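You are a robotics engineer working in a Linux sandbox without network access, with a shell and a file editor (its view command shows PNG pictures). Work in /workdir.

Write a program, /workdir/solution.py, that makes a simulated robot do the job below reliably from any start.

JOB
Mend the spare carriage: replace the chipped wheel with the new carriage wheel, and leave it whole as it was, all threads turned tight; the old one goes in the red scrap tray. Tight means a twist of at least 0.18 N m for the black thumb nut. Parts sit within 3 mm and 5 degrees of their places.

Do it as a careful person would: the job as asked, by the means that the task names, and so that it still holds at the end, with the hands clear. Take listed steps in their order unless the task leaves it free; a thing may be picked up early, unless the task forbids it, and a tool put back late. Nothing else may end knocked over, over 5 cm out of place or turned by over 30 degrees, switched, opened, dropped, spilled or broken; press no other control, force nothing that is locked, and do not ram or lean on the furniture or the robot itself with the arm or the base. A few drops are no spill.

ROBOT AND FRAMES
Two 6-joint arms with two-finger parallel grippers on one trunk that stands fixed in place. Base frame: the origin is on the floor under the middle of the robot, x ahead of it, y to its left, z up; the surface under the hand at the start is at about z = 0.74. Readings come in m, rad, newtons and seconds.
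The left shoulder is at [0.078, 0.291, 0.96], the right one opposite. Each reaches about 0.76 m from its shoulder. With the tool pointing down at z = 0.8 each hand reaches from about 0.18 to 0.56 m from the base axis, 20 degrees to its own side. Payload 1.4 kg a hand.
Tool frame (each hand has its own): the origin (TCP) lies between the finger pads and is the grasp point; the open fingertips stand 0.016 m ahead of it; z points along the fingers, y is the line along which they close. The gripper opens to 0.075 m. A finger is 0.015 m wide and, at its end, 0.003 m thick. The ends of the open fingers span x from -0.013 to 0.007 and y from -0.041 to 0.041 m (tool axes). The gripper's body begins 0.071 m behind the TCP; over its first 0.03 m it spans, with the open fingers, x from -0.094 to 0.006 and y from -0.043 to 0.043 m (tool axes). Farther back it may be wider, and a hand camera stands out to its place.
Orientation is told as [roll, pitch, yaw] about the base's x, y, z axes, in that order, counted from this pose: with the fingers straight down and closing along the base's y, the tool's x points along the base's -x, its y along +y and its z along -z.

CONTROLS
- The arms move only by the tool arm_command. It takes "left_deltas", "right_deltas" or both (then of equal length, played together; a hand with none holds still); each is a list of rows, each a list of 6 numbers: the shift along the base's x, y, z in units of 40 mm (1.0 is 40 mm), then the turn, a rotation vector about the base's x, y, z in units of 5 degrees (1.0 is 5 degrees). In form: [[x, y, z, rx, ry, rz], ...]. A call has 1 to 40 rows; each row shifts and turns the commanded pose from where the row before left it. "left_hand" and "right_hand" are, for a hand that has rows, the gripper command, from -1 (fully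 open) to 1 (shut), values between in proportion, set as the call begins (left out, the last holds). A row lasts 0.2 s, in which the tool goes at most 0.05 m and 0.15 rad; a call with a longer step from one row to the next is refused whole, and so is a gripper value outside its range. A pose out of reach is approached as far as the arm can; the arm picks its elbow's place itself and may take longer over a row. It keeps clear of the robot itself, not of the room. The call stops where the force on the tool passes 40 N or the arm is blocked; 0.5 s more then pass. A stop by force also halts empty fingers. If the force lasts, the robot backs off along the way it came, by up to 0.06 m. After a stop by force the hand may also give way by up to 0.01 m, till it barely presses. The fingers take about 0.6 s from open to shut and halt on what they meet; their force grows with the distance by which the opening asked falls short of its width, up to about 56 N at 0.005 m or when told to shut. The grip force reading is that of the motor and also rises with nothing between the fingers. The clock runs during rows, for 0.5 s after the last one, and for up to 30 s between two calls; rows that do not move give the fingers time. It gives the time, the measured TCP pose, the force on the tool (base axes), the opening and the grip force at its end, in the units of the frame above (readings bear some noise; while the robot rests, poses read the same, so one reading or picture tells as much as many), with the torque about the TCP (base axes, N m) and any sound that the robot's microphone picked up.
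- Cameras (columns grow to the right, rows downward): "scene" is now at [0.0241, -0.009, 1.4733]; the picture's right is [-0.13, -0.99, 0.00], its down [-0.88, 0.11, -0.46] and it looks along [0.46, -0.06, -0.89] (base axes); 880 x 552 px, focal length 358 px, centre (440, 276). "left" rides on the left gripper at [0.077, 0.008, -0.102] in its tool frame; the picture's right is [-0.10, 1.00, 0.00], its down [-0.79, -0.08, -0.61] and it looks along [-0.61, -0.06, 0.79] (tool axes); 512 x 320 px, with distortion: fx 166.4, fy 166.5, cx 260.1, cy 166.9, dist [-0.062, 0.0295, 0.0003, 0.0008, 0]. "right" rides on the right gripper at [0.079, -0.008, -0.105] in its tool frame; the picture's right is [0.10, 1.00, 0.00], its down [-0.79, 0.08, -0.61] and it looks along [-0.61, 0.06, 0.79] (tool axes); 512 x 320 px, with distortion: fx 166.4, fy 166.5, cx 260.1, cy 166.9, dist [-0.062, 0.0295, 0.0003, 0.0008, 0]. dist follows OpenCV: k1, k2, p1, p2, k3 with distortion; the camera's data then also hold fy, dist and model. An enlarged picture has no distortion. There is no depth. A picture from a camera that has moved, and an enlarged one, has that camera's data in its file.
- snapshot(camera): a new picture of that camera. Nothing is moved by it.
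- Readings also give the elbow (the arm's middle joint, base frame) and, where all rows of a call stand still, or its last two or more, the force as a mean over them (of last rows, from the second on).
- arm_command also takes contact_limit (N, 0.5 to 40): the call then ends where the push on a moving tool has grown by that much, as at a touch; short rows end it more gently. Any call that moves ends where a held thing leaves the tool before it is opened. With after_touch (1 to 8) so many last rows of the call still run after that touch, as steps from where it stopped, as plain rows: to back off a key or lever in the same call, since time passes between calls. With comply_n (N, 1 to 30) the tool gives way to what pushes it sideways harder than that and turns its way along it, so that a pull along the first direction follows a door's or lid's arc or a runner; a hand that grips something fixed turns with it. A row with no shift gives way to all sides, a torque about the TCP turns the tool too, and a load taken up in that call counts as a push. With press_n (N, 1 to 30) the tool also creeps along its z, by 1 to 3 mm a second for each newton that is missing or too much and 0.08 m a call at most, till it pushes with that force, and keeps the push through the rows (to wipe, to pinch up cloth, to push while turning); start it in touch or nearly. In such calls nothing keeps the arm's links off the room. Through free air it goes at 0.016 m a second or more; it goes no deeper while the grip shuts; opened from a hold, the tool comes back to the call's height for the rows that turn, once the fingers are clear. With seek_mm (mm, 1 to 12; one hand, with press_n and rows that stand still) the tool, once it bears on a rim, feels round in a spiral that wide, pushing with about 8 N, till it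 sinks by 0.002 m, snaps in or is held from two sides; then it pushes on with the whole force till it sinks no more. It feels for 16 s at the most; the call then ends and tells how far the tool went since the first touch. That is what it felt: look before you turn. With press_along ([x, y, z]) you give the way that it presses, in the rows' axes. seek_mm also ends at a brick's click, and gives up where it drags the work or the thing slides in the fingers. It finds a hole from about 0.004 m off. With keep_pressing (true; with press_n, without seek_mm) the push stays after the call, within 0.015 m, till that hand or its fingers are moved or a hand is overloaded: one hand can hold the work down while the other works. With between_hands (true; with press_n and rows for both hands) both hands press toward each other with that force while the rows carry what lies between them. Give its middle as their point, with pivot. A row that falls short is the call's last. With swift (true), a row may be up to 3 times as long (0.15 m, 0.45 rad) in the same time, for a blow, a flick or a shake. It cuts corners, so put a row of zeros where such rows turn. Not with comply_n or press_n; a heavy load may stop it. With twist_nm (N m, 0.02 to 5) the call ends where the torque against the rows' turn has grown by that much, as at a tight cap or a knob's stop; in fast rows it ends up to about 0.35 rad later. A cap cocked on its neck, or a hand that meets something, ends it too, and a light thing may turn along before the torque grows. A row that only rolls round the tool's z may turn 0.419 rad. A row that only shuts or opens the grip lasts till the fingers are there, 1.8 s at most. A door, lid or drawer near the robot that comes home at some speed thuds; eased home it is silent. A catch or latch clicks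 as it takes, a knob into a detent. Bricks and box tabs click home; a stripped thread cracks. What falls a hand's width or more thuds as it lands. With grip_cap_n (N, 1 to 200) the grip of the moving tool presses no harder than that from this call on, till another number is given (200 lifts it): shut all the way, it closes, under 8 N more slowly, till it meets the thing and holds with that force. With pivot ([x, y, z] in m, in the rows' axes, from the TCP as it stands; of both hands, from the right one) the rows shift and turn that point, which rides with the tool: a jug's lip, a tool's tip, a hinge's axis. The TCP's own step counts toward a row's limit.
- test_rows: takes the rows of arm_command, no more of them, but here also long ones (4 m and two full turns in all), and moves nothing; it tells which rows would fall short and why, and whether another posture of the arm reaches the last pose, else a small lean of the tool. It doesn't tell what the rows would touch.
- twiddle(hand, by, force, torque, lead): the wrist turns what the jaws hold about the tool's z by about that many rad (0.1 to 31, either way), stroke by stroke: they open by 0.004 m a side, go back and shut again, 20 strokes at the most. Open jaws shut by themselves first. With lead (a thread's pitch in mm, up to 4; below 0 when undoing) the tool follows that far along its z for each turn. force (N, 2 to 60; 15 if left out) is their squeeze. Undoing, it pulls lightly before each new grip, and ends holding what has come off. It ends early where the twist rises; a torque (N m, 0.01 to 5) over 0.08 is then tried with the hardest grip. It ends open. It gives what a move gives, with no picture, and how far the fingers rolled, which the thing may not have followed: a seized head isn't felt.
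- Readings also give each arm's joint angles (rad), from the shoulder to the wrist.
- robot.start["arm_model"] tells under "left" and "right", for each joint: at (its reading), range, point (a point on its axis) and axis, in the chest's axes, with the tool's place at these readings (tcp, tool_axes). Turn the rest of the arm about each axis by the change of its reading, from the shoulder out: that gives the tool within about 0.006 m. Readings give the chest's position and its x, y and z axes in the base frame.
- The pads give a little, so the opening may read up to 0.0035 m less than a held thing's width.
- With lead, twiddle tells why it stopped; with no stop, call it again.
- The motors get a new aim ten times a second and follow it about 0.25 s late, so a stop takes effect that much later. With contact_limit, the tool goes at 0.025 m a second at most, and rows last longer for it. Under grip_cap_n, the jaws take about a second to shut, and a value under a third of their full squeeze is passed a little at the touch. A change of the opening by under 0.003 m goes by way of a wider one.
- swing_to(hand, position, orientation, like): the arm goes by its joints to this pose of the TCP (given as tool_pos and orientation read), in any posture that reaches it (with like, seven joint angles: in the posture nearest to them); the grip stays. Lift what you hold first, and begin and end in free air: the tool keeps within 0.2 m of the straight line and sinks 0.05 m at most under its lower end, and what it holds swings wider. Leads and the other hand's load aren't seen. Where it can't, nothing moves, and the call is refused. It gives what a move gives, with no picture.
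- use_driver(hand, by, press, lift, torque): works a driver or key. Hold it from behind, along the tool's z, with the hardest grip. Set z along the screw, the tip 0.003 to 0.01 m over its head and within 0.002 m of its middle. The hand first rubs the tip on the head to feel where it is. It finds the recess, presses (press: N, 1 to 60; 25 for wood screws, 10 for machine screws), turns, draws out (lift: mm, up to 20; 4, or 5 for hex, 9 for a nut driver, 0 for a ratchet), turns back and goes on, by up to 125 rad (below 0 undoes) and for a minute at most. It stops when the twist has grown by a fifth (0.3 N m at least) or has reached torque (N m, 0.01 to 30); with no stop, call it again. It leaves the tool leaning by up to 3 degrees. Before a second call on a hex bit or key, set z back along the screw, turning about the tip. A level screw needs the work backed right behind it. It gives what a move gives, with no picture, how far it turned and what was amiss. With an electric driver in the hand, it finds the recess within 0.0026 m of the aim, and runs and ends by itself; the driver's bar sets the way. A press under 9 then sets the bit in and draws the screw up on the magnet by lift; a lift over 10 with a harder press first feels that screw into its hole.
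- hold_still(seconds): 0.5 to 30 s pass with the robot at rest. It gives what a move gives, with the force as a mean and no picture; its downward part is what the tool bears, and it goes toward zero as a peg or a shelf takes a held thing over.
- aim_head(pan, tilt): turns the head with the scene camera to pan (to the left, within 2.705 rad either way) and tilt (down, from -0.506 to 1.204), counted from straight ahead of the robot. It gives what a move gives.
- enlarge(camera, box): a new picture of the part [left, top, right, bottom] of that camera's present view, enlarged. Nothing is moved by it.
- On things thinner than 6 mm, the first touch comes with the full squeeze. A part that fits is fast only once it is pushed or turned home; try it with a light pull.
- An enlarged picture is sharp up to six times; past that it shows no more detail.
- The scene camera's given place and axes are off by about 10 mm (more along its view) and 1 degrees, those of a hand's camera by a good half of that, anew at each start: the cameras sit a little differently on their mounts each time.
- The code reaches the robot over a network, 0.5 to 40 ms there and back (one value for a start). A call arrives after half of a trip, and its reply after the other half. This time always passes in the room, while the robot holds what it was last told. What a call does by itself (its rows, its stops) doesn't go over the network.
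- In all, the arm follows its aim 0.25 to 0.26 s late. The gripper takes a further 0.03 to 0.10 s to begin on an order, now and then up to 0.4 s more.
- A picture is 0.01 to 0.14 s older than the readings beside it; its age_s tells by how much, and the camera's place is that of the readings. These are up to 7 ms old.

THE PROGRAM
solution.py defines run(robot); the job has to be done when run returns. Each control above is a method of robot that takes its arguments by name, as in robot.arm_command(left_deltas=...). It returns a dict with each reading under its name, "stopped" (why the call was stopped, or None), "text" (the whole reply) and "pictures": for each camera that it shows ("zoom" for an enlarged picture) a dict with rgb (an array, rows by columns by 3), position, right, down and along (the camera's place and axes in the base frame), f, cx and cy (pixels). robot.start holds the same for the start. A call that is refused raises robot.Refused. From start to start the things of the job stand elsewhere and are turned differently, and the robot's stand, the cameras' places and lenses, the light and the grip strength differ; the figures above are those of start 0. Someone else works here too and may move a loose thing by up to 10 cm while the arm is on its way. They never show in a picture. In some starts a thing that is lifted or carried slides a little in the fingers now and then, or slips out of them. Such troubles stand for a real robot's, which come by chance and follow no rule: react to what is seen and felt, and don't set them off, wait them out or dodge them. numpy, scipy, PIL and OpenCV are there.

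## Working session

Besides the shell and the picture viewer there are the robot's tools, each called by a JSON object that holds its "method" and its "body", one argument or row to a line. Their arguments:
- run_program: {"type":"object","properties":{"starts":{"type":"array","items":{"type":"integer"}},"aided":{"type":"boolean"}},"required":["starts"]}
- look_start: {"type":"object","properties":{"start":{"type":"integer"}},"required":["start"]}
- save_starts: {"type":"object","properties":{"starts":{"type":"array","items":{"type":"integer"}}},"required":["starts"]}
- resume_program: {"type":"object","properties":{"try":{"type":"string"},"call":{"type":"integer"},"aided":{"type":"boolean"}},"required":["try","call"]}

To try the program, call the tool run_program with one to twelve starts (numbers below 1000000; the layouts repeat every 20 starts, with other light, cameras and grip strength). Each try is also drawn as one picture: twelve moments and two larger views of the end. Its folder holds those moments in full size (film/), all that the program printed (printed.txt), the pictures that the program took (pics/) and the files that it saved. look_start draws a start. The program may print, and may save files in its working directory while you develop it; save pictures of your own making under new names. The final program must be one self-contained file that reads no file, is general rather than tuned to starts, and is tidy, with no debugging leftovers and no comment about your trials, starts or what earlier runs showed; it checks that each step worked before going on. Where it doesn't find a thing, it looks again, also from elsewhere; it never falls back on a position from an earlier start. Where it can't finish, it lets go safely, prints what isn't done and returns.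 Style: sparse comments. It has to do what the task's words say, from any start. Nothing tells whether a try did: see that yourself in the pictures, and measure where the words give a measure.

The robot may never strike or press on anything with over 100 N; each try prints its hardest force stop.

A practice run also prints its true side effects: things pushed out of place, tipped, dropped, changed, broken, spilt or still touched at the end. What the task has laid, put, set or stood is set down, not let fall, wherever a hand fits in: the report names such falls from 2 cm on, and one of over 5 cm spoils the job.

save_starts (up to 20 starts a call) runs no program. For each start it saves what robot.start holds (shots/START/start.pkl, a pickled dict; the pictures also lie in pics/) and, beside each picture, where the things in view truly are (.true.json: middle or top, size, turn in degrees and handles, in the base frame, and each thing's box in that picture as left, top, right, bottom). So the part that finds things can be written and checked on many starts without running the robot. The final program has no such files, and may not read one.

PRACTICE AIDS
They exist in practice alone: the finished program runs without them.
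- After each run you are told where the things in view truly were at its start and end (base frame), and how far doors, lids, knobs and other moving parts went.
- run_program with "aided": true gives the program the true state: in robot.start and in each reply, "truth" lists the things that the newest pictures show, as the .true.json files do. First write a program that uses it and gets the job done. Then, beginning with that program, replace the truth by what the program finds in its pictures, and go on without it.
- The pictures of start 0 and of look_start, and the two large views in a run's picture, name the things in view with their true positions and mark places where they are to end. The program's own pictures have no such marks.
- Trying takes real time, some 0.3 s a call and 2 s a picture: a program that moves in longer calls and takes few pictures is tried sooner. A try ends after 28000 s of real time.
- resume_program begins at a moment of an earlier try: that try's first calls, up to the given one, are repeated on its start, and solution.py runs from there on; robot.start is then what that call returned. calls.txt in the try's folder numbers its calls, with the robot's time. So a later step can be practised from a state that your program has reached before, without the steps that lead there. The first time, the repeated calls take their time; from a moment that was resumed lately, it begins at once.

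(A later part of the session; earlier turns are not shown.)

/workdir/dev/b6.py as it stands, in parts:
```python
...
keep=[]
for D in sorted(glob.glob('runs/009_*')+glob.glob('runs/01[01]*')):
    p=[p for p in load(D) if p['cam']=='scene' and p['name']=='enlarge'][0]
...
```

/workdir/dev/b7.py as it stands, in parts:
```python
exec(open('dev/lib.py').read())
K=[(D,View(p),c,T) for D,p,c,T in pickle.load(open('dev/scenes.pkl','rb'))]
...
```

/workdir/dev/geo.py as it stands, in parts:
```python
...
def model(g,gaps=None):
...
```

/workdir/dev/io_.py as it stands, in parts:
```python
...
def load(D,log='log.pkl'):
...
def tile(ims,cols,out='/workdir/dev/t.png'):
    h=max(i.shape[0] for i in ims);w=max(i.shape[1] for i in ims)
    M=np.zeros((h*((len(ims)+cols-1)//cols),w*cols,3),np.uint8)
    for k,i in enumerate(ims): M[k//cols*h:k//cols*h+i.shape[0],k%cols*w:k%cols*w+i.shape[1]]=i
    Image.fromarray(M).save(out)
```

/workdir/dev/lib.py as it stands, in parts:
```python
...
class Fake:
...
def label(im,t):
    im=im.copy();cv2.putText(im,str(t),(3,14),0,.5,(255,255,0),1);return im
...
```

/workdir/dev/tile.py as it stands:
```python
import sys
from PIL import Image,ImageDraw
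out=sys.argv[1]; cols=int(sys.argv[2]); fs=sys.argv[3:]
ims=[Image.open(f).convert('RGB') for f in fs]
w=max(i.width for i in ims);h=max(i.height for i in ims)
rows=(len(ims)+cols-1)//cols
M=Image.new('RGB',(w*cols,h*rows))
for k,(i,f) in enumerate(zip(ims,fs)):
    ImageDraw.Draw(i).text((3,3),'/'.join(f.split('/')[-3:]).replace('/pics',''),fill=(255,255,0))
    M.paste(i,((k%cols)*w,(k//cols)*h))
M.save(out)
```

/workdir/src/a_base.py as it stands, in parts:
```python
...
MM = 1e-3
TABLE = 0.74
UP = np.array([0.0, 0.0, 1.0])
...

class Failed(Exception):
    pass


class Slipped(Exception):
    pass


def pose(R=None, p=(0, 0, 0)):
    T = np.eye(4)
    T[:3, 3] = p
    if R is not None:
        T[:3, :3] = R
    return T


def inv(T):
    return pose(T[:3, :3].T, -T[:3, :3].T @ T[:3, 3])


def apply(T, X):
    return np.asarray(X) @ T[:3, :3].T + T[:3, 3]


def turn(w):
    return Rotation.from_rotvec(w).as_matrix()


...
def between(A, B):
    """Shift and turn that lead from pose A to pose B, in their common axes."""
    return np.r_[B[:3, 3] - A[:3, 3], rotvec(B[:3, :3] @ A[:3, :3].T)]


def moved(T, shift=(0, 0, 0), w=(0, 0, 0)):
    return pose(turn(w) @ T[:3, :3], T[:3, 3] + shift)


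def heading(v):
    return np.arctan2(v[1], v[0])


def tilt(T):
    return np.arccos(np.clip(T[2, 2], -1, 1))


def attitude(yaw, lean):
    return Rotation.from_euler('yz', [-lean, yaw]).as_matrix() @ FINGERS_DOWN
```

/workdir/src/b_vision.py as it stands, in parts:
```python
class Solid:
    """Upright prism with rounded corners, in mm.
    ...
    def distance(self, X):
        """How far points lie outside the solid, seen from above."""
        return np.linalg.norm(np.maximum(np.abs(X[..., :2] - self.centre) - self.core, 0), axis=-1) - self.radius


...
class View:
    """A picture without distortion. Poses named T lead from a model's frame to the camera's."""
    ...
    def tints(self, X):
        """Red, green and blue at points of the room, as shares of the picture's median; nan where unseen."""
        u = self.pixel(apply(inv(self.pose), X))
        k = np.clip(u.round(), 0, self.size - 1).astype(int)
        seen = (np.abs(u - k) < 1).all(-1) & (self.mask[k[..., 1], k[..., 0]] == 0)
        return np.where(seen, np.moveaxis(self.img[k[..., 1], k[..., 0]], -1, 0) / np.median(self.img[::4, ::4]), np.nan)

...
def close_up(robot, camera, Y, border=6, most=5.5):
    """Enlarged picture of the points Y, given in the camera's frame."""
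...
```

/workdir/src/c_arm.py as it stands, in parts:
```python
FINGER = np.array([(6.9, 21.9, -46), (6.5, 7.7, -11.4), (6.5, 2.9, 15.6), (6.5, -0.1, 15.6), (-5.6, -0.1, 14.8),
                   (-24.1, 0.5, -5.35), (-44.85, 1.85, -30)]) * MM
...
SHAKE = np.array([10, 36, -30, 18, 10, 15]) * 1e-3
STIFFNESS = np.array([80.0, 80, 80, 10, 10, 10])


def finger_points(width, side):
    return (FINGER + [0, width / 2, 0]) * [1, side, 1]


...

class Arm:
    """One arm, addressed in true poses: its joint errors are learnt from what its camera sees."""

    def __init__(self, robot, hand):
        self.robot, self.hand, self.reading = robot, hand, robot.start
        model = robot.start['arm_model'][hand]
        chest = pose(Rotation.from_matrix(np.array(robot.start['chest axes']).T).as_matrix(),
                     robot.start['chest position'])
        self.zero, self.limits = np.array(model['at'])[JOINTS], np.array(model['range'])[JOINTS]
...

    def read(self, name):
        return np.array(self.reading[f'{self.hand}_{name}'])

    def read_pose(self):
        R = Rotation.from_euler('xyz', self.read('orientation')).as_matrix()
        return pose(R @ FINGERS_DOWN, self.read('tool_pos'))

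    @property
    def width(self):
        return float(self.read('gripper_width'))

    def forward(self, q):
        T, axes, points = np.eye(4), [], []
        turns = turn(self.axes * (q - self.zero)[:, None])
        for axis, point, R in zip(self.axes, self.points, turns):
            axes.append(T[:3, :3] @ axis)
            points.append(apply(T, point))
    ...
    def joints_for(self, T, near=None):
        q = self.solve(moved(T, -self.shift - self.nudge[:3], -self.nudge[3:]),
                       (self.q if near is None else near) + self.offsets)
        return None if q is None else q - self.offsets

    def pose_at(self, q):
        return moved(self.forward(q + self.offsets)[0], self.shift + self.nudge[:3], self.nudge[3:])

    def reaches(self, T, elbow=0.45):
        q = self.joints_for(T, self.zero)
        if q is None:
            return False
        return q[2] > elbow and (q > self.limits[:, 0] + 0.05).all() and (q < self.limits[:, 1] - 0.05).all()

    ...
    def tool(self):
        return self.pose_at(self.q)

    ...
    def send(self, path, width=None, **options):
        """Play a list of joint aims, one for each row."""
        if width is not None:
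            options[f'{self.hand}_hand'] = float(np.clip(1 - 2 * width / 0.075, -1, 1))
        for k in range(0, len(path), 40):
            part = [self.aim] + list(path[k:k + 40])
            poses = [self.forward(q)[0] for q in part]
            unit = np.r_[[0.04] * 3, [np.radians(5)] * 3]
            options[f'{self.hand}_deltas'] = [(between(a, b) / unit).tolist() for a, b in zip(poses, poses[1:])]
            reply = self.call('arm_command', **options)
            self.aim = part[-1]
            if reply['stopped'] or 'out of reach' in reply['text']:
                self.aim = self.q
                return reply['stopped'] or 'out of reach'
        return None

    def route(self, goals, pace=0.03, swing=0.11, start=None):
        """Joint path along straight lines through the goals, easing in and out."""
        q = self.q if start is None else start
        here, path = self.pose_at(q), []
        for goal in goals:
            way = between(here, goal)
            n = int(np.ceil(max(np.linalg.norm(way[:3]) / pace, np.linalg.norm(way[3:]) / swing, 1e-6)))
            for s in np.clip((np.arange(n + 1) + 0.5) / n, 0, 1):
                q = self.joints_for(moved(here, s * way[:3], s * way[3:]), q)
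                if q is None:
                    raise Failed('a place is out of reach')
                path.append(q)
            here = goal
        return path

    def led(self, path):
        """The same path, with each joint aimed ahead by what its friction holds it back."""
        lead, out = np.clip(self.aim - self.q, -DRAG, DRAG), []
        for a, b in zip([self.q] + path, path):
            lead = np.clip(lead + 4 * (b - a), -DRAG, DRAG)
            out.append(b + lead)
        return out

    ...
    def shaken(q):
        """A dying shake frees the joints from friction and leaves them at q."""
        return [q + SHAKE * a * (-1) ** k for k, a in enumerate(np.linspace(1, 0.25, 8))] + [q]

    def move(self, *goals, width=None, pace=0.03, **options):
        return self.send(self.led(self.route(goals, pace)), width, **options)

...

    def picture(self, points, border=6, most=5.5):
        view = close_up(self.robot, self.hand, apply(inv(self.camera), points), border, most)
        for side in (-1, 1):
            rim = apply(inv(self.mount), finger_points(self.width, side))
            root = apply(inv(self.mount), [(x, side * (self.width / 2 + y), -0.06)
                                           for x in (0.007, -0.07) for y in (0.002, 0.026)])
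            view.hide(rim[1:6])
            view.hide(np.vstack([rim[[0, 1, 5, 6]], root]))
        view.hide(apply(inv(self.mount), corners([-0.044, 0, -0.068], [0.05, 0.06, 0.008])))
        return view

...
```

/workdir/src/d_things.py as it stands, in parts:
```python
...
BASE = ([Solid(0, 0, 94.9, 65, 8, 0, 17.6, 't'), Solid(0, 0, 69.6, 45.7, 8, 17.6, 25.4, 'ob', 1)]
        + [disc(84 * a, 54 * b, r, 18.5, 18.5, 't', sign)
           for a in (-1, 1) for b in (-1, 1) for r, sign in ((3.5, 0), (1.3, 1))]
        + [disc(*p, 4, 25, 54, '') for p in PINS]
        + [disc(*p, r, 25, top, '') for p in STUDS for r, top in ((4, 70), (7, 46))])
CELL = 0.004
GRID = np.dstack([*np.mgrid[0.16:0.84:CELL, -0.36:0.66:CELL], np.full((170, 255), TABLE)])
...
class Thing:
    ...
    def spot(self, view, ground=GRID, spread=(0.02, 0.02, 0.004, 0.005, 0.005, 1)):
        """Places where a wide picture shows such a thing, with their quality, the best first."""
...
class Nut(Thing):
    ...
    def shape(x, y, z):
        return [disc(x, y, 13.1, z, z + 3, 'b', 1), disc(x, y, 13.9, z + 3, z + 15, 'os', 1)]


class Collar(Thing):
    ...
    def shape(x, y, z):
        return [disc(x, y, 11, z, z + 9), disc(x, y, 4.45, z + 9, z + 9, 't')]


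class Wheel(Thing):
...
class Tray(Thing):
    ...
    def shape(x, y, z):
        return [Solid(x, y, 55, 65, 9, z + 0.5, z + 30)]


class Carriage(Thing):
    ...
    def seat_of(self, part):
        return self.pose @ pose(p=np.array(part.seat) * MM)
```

```bash
cd /workdir && python3 - <<'E'
p='src/a_base.py';s=open(p).read()
s=s.replace("""class Failed(Exception):
    pass


class Slipped(Exception):
    pass
""","""class Failed(Exception):
    \"\"\"The job can't go on.\"\"\"


class Upset(Exception):
    \"\"\"A step went wrong and can be tried again.\"\"\"
""")
s=s.replace("""def attitude(""","""def spun(angle, p=(0, 0, 0)):
    return pose(turn(UP * angle), p)


def apart(A, B):
    return np.linalg.norm(A[:2, 3] - B[:2, 3])


def attitude(""")
open(p,'w').write(s)
p='src/d_things.py';s=open(p).read()
s=s.replace("Solid(x, y, 55, 65, 9, z + 0.5, z + 30)","Solid(x, y, 54.2, 64.2, 9, z + 2, z + 29.2)")
open(p,'w').write(s)
p='src/c_arm.py';s=open(p).read()
s=s.replace("STIFFNESS = np.array([80.0, 80, 80, 10, 10, 10])\n","")
s=s.replace("""class Arm:""","""def box_points(centre, half):
    axes = [np.linspace(-1, 1, int(h / 0.007) + 2) for h in half]
    X = np.stack(np.meshgrid(*axes), -1).reshape(-1, 3)
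    return centre + X[np.abs(X).max(1) == 1] * half


class Arm:""")
a=s.index("    def reaches(");b=s.index("    @property\n    def tool")
s=s[:a]+"""    def bend(self, T):
        \"\"\"The elbow's angle with the tool at this pose; 0 where the arm can't get there.\"\"\"
        wrist = apply(T @ inv(self.home), self.points[3])
        if np.linalg.norm(wrist - np.r_[self.base[:2], self.points[1, 2]]) > 0.545:
            return 0.0
        q = self.joints_for(T, self.zero)
        inside = q is not None and (q > self.limits[:, 0] + 0.06).all() and (q < self.limits[:, 1] - 0.06).all()
        return q[2] if inside else 0.0

    def hull(self, width):
        \"\"\"Points on the fingers, the gripper's body and the camera, in the tool's frame.\"\"\"
        rims = [finger_points(width, side) for side in (-1, 1)]
        fingers = [np.linspace(a, b, 5) for rim in rims for a, b in zip(rim, rim[1:])]
        return np.vstack([*fingers, box_points([-0.044, 0, -0.086], [0.055, 0.048, 0.02]),
                          box_points([-0.044, 0, -0.16], [0.04, 0.04, 0.05]),
                          apply(self.mount, box_points([0, 0, -0.012], [0.032, 0.026, 0.017]))])

"""+s[b:]
s=s.replace("""                self.aim = self.q
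                return reply['stopped'] or 'out of reach'
        return None
""","""                self.aim = self.q
                raise Upset(reply['stopped'] or 'the arm fell short')
""")
s=s.replace("raise Failed('a place is out of reach')","raise Upset('a place is out of reach')")
s=s.replace("""    def route(self, goals, pace=0.03, swing=0.11, start=None):
        \"\"\"Joint path along straight lines through the goals, easing in and out.\"\"\"
        q = self.q if start is None else start
        here, path = self.pose_at(q), []
""","""    def route(self, goals, pace=0.03, swing=0.11):
        \"\"\"Joint path along straight lines through the goals, easing in and out.\"\"\"
        q, here, path = self.q, self.tool, []
""")
a=s.index("    def move(");b=s.index("    def picture(")
s=s[:a]+"""    def move(self, *goals, width=None, pace=0.03):
        self.send(self.led(self.route(goals, pace)), width)

    def settle(self, goal, within=0.001, tries=3):
        \"\"\"Go to a pose in free air, precisely.\"\"\"
        for _ in range(tries):
            path = self.route([goal])
            self.send(path[:-1] + self.shaken(path[-1]))
            miss = np.linalg.norm(between(self.tool, goal)[:3] * [1, 1, 0.7])
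            self.aim = self.aim + (self.q - self.aim) * (1 if miss > 0.003 else 0.7)
            if miss < within:
                break

    def land(self, goal, tries=2):
        \"\"\"Come down to a pose, pushing a little where friction holds the arm up; return the height left.\"\"\"
        self.move(goal, pace=0.005)
        for _ in range(tries):
            miss = between(self.tool, goal)[:3]
            if miss[2] < -0.001:
                self.send([self.aim + (self.joints_for(goal) - self.q) * min(1, 0.003 / np.linalg.norm(miss))])
        return self.tool[2, 3] - goal[2, 3]

    def grip(self, width, rows=3, **options):
        self.send([self.aim] * rows, width, **options)

    def let_go(self, width):
        self.send([self.q])
        self.grip(width)

    def stand_aside(self):
        side = np.sign(self.base[1])
        self.move(pose(attitude(0.85 * side, 0), [0.2, 0.46 * side, 1.0]))

"""+s[b:]
s=s.replace("""border, most)
        for side""","""border, most)
        view.pose = self.camera
        for side""")
open(p,'w').write(s)
E
cat > src/e_bench.py <<'E'
DECK = Solid(-100, 0, 290, 470, 20, 0, 100)


class Bench:
    """What stands where on the table."""

    def __init__(self, robot, arm):
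        self.robot, self.arm, self.head_error = robot, arm, np.eye(4)
        self.carriage, self.spare, self.tray = Carriage(), Wheel(), Tray()
        self.carriage.parts.append(self.spare)
        self.room, self.clutter, self.blocked = None, None, []

    def views(self):
        for pan, nod, half in ((0.25, 1.03, 0.68), (0.75, 1.1, 0.5), (0.15, 1.1, 0.4), (-0.25, 0.95, 0.5)):
            self.robot.aim_head(pan=pan, tilt=nod)
            view = close_up(self.robot, 'scene', np.array([[-half, 0, 1], [half, 0, 1]]))
            view.pose = self.head_error @ view.pose
            yield view

    def survey(self):
        carriage = self.carriage
        for view in self.views():
            if carriage.pose is None and not self.find_carriage(view):
                continue
            for thing in (self.spare, self.tray):
                if thing.pose is None:
                    thing.pose = next((place for place, quality in thing.spot(view)
                                       if quality > 0.8 and apart(place, carriage.pose) > 0.08), None)
            if self.room is None:
                self.chart(view)
            if self.spare.pose is not None and self.tray.pose is not None:
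                return
        raise Failed('the ' + next(t.name for t in (carriage, self.spare, self.tray) if t.pose is None) + ' was not found')

    def find_carriage(self, view):
        found = self.carriage.spot(view, spread=(0.03, 0.03, 0.015, 0.015, 0.015, 1))
        if not found or found[0][1] < 0.68:
            return False
        seen = found[0][0]
        if seen[:2, 0] @ (seen[:2, 3] - self.arm.base[:2]) < 0:
            seen = seen @ spun(np.pi)
        self.carriage.pose = spun(heading(seen[:, 0]), [*seen[:2, 3], TABLE])
        self.head_error = self.carriage.pose @ inv(seen)
        view.pose = self.head_error @ view.pose
        for part in self.carriage.parts:
            if part.seated:
                part.pose = self.carriage.seat_of(part)
        return True

    def chart(self, view):
        """Map the bare table round the carriage, and what else lies on it."""
        shades = cv2.GaussianBlur(np.log(np.dstack(view.tints(GRID)) + 0.1), (0, 0), 0.7)
        plain = cv2.morphologyEx(np.nan_to_num(shades), cv2.MORPH_GRADIENT, np.ones((3, 3))).max(2) < 0.11
        plain &= np.isfinite(shades[..., 0])
        patches = cv2.connectedComponents(plain.astype(np.uint8), connectivity=4)[1]
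        off = [thing.model[0].distance(apply(inv(thing.pose), GRID))
               for thing in (self.carriage, self.spare, self.tray) if thing.pose is not None]
        bare = patches == np.bincount(patches[plain & (np.abs(off[0] - 0.04) < 0.025)], minlength=1).argmax()
        self.room = cv2.distanceTransform(bare.astype(np.uint8), cv2.DIST_L2, 5) * CELL
        self.clutter = ~bare & (np.min(off, 0) > 0.025)

    def heights(self, X, without=None, slope=3):
        """Height of what stands at or near each point, with a sloping skirt round every solid."""
        cell = np.clip(((X - GRID[0, 0])[..., :2] / CELL).round().astype(int), 0, np.array(GRID.shape[:2]) - 1)
        top = TABLE + 0.016 * self.clutter[cell[..., 0], cell[..., 1]] * (slope < 10)
        fixed = [(self.carriage.pose, BASE), (self.tray.pose, Tray.walls)]
        if slope < 10:
            fixed.append((pose(p=self.arm.shift + UP * TABLE), [DECK]))
        for place, solids in fixed + [(part.pose, part.model) for part in self.carriage.parts if part is not without]:
            local = apply(inv(place), X)
            for solid in solids:
                if solid.hides:
                    top = np.maximum(top, place[2, 3] + solid.z[1] - slope * np.maximum(solid.distance(local) - 0.002, 0))
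        return top

    def berth(self, part):
        """A free place on the table, in easy reach, to put a part down."""
        carriage, cover = self.carriage, self.carriage.cover
        taken = [(thing.pose, thing) for thing in (*carriage.parts, self.tray) if thing is not part] + self.blocked
        if cover.seated and part is not cover:
            taken.append((self.berth(cover), cover))
        room = np.min([self.room] + [thing.model[0].distance(apply(inv(place), GRID)) for place, thing in taken], 0)
        lack = np.maximum((0.095 if part is cover else 0.047) - room, 0)
        stretch = np.abs(np.linalg.norm(GRID[..., :2] - self.arm.base[:2], axis=-1) - 0.36)
        cost = (20 * lack + 3 * np.maximum(stretch - 0.06, 0) + 3 * np.maximum(0.37 - GRID[..., 0], 0)
                + 0.5 * np.linalg.norm(GRID - carriage.pose[:3, 3], axis=-1))
        return pose(carriage.pose[:3, :3], GRID.reshape(-1, 3)[cost.argmin()])


E
cat > src/f_plan.py <<'E'
CRUISE = TABLE + 0.13


def hold_for(part, lean):
    """Pose of a part in the frame of a tool that grips it with this lean."""
    R = attitude(0, lean)
    p = -R @ [0, 0, 0.008]
    p[2] = part.low - (FINGER[3:5] @ R[2]).min()
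    return inv(pose(R, p))


class Planner:
    """Chooses tool poses that the arm reaches and that keep the hand clear of things."""

    def __init__(self, arm, bench):
        self.arm, self.bench, self.shunned = arm, bench, []

    def outward(self, place):
        return heading(place[:3, 3] - self.arm.base)

    def first_best(self, tools, costs, least=0.45, ease=0.02):
        costs = costs + [sum(0.01 * (np.abs(between(T, S)) < [0.015] * 3 + [0.2] * 3).all() for S in self.shunned)
                         for T in tools]
        best = np.inf, None
        for k in np.argsort(costs):
            if costs[k] > min(best[0], 0.06):
                break
            bend = self.arm.bend(tools[k])
            cost = costs[k] + ease * max(0, 1 - bend)
            if bend > least and cost < best[0] and self.arm.bend(moved(tools[k], UP * 0.04)) > least - 0.1:
                best = cost, tools[k]
        return best

    def tool_at(self, part, place, hold):
        """Cost and pose of the best way round to have the part at this place."""
        spins = [0] if isinstance(part, Cover) else self.outward(place) - heading(place[:, 0]) + np.arange(-8, 9) * 0.24
        tools = np.array([place @ spun(a) @ inv(hold) for a in spins])
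        X = np.array([apply(T, self.arm.hull(part.width + 0.016)) for T in tools])
        crowding = np.maximum((self.bench.heights(X, part) - X[..., 2]).max(1), 0)
        return self.first_best(tools, 2 * crowding + 0.001 * (spins - np.mean(spins)) ** 2)

    def hold_between(self, part, *places):
        """The best hold for a part that has to be at all these places; None where none suits."""
        best = 0.06, None
        for lean in sorted(np.arange(-0.52, 0.7, 0.06), key=lambda a: abs(a - 0.21)):
            cost, hold = 0.02 * (lean - 0.2) ** 2, hold_for(part, lean)
            for place in places:
                if cost < best[0]:
                    cost += self.tool_at(part, place, hold)[0]
            if cost < best[0]:
                best = cost, hold
        return best[1]

    def tool_in_tray(self, part, hold):
        """The tool pose that brings the part lowest in the tray; far off, that takes a tilt."""
        tray = self.bench.tray.pose
        rim = np.vstack([np.c_[part.model[0].P, np.full(len(part.model[0].P), z)] for z in (0, 0.012)])
        middle = apply(hold, UP * part.half[2] * MM)
        hull = np.vstack([self.arm.hull(part.width + 0.008), apply(hold, rim)]) - middle
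        hull = hull[hull[:, 2] > -0.16]
        spots = apply(tray, [(x, y, 0) for x in (-0.016, 0, 0.016) for y in (-0.025, 0, 0.025)])
        ways = [(lean, roll) for lean in np.arange(0.2, 1, 0.06) for roll in np.arange(-5, 6) * 0.38]
        turns = np.array([attitude(self.outward(tray), lean) @ turn(UP * roll) for lean, roll in ways])
        X = (hull @ turns.transpose(0, 2, 1))[:, None] + spots[:, None]
        lift = (self.bench.heights(X, part) - X[..., 2]).max(2)
        tools = [pose(R, p + UP * z - R @ middle) for R, lifts in zip(turns, lift) for p, z in zip(spots, lifts)]
        costs = lift + 0.1 * np.linalg.norm(spots - tray[:3, 3], axis=1)
        return self.first_best(tools, costs.ravel(), 0.35, 0.008)[1]

    def over(self, T):
        """The pose at cruising height over T, drawn in where the arm is too short."""
        top = moved(T, UP * max(0, CRUISE - T[2, 3]))
        drawn_in = (moved(top, turn(UP * self.outward(T)) @ [-d, 0, 0]) for d in np.arange(0, 0.08, 0.01))
        return next((P for P in drawn_in if self.arm.bend(P) > 0.5), top)

    def way_to(self, T):
        arm = self.arm
        if (np.abs(between(arm.tool, T)) < [0.015, 0.015, 1, 0.2, 0.2, 0.3]).all():
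            return [T]
        ends = [self.over(arm.tool), self.over(T)]
        joints = [arm.joints_for(ends[0]), arm.joints_for(ends[1], arm.zero)]
        if any(q is None for q in joints):
            raise Upset('a place is out of reach')
        return [ends[0], self.over(arm.pose_at(np.mean(joints, 0))), ends[1], T]


E
cat > dev/b8.py <<'E'
exec(open('dev/lib.py').read())
import time
ims=[]
for D in sorted(glob.glob('runs/009_*')+glob.glob('runs/01[01]*'))[int(sys.argv[1])::2]:
    p=[p for p in load(D) if p['cam']=='scene' and p['name']=='enlarge'][0]
    v=View(p['pic']);R=Fake(D);A=Arm(R,'left');B=Bench(R,A);B.views=lambda:iter([v]);B.survey();P=Planner(A,B);c=B.carriage
    im=np.nan_to_num(np.dstack(v.tints(GRID)))*120;im[...,1]+=40*(B.room>0);im=np.clip(im,0,255).astype(np.uint8).copy()
    def desc(part,place,hold):
        cost,T=P.tool_at(part,place,hold);return '%.1f/%.0f'%(heading(-T[:,0]@spun(P.outward(place))),cost*1000)
    def lean(h): return '%.2f'%np.arctan2(-h[0,2],-h[2,2])
    out=[D[9:]];t0=time.time()
    for part in c.nuts+c.collars+[c.cover]:
        b=B.berth(part);h=P.hold_between(part,part.pose,b)
        out+=[lean(h),desc(part,part.pose,h),desc(part,b,h),'|']
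        part.pose=b;part.seated=False
        im[part.model[0].distance(apply(inv(b),GRID))<0]=(255,255,0)
    old=c.wheels[0];h=P.hold_between(old,old.pose);out+=['old',lean(h),desc(old,old.pose,h)];t1=time.time()
    T=P.tool_in_tray(old,h);t2=time.time()
    out+=['tray fall %.0f tilt %.0f lean %.2f bend %.2f j6 %.1f'%((apply(T@h,UP*.007)[2]-B.tray.pose[2,3]-.011)*1000,np.degrees(tilt(T@h)),np.pi-tilt(T),A.bend(T),A.joints_for(T,A.zero)[5]) if T is not None else 'NOTRAY']
    seat=old.pose;old.pose=B.tray.pose
    h=P.hold_between(B.spare,B.spare.pose,seat);out+=['new',lean(h),desc(B.spare,B.spare.pose,h),desc(B.spare,seat,h),'t %.1f %.1f %.1f'%(t1-t0,t2-t1,time.time()-t2)]
    print(' '.join(out).replace('-0.0/0','_').replace('0.0/0','_').replace('0.','.'))
    ims.append(label(cv2.resize(im[::-1,::-1],None,fx=1.4,fy=1.4),D[9:]))
tile(ims,5,f'dev/t{sys.argv[1]}.png')
E
python3 dev/b8.py 0 > /tmp/a & python3 dev/b8.py 1 > /tmp/b; wait; cat /tmp/a /tmp/b; python3 dev/tile.py dev/t.png 1 dev/t0.png dev/t1.png
```

```text
start10 .20 _ _ | .20 _ _ | .20 _ _ | .20 _ _ | .20 -.3/0 -.9/0 | old .20 .5/0 tray fall 9 tilt 28 lean .62 bend .91 j6 .7 new .20 -.2/0 .5/0 t .5 1.0 .1
start13 .20 _ _ | .32 _ _ | .20 _ _ | .26 _ _ | .20 -.2/0 -1.1/0 | old .32 .5/0 tray fall 12 tilt 51 lean .74 bend 1.00 j6 -1.8 new .32 _ .5/0 t .9 .9 .2
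start6 .20 _ _ | .32 _ _ | .20 _ _ | .32 _ _ | .20 -.4/0 -.7/0 | old .20 .5/0 tray fall 11 tilt 42 lean .92 bend .67 j6 -.4 new .20 _ .5/0 t 1.0 1.0 .1
start0 .20 _ _ | .20 _ _ | .20 _ _ | .20 _ _ | .20 -.2/0 -.7/0 | old .32 .5/0 tray fall 12 tilt 44 lean .62 bend 1.01 j6 -1.8 new .14 -.2/0 .7/1 t .6 1.1 .3
start15 .20 _ _ | .20 _ _ | .20 _ _ | .20 _ _ | .20 -.2/0 -.8/0 | old .32 .5/0 tray fall 0 tilt 0 lean .32 bend 1.28 j6 .0 new .02 .5/2 .7/1 t .6 .9 .4
start18 .20 _ _ | .26 _ _ | .20 _ _ | .20 _ _ | .20 -.3/0 -.8/0 | old .20 .5/0 tray fall 12 tilt 42 lean .92 bend .61 j6 -.4 new .20 -.5/0 .5/0 t .5 .9 .2
start4 .20 _ _ | .20 _ _ | .20 _ _ | .20 _ _ | .20 -.2/0 -.7/0 | old .32 .5/0 tray fall 3 tilt 10 lean .50 bend 1.01 j6 -.0 new .14 -.5/0 .7/1 t .6 .9 .3
start21 .20 _ _ | .32 _ _ | .20 _ _ | .32 _ _ | .20 -.2/0 -.8/0 | old .26 .5/0 tray fall 9 tilt 29 lean .74 bend .91 j6 -.4 new .26 _ .5/0 t 1.0 .9 .2
start24 .20 _ _ | .20 _ _ | .20 _ _ | .20 _ _ | .20 -.2/0 -.7/0 | old .32 .5/0 tray fall 3 tilt 10 lean .50 bend .96 j6 -.0 new .14 -.5/0 .7/1 t .6 1.0 .3
start27 .20 _ _ | .20 _ _ | .20 _ _ | .20 _ _ | .20 -.1/0 -.6/0 | old .20 .7/1 tray fall 8 tilt 29 lean .68 bend .92 j6 -.4 new .20 _ .7/1 t .6 1.0 .2
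start12 .20 _ _ | .26 _ _ | .20 _ _ | .26 _ _ | .20 -.4/0 -.8/0 | old .20 .5/0 tray fall 13 tilt 45 lean .92 bend .83 j6 -.7 new .20 _ .5/0 t .6 1.1 .1
start3 .20 _ _ | .26 _ _ | .20 _ _ | .26 _ _ | .20 -.4/0 -.8/0 | old .20 .5/0 tray fall 8 tilt 29 lean .68 bend .90 j6 -.4 new .20 _ .5/0 t .6 .9 .1
start9 .20 _ _ | .26 _ -.2/0 | .20 _ _ | .26 _ _ | .20 -.2/0 -.7/0 | old .20 .7/1 tray fall 2 tilt 7 lean .32 bend .88 j6 -.0 new .20 _ .7/1 t .7 1.0 .2
start14 .20 _ _ | .32 _ _ | .20 _ _ | .32 _ _ | .20 -.1/0 -.6/0 | old .20 .7/1 tray fall 12 tilt 47 lean .74 bend .95 j6 -1.8 new .20 _ .7/1 t 1.0 .9 .2
start17 .20 _ _ | .32 _ _ | .20 _ _ | .32 _ _ | .20 -.2/0 -.7/0 | old .26 .5/0 tray fall 10 tilt 36 lean .86 bend .82 j6 -.4 new .26 _ .5/0 t .9 .9 .2
start2 .20 _ _ | .20 _ _ | .20 _ _ | .20 _ _ | .20 -.4/0 -.8/0 | old .20 .5/0 tray fall 0 tilt 0 lean .20 bend 1.04 j6 -.0 new .20 _ .5/0 t .5 .9 .1
start20 .20 _ _ | .20 _ _ | .20 _ _ | .20 _ _ | .20 -.2/0 -.7/0 | old .32 .5/0 tray fall 6 tilt 20 lean .62 bend .54 j6 -.4 new .20 -.5/0 .7/1 t .6 .9 .2
start23 .20 _ _ | .26 _ _ | .20 _ _ | .26 _ _ | .20 -.4/0 -.8/0 | old .20 .5/0 tray fall 7 tilt 24 lean .62 bend .89 j6 -.0 new .20 _ .5/0 t .6 1.1 .1
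start25 .20 _ _ | .38 _ _ | .20 _ _ | .38 _ _ | .20 -.2/0 -.6/0 | old .32 .5/0 tray fall 13 tilt 36 lean .92 bend .61 j6 -.4 new .32 _ .5/0 t 1.2 1.0 .2
```

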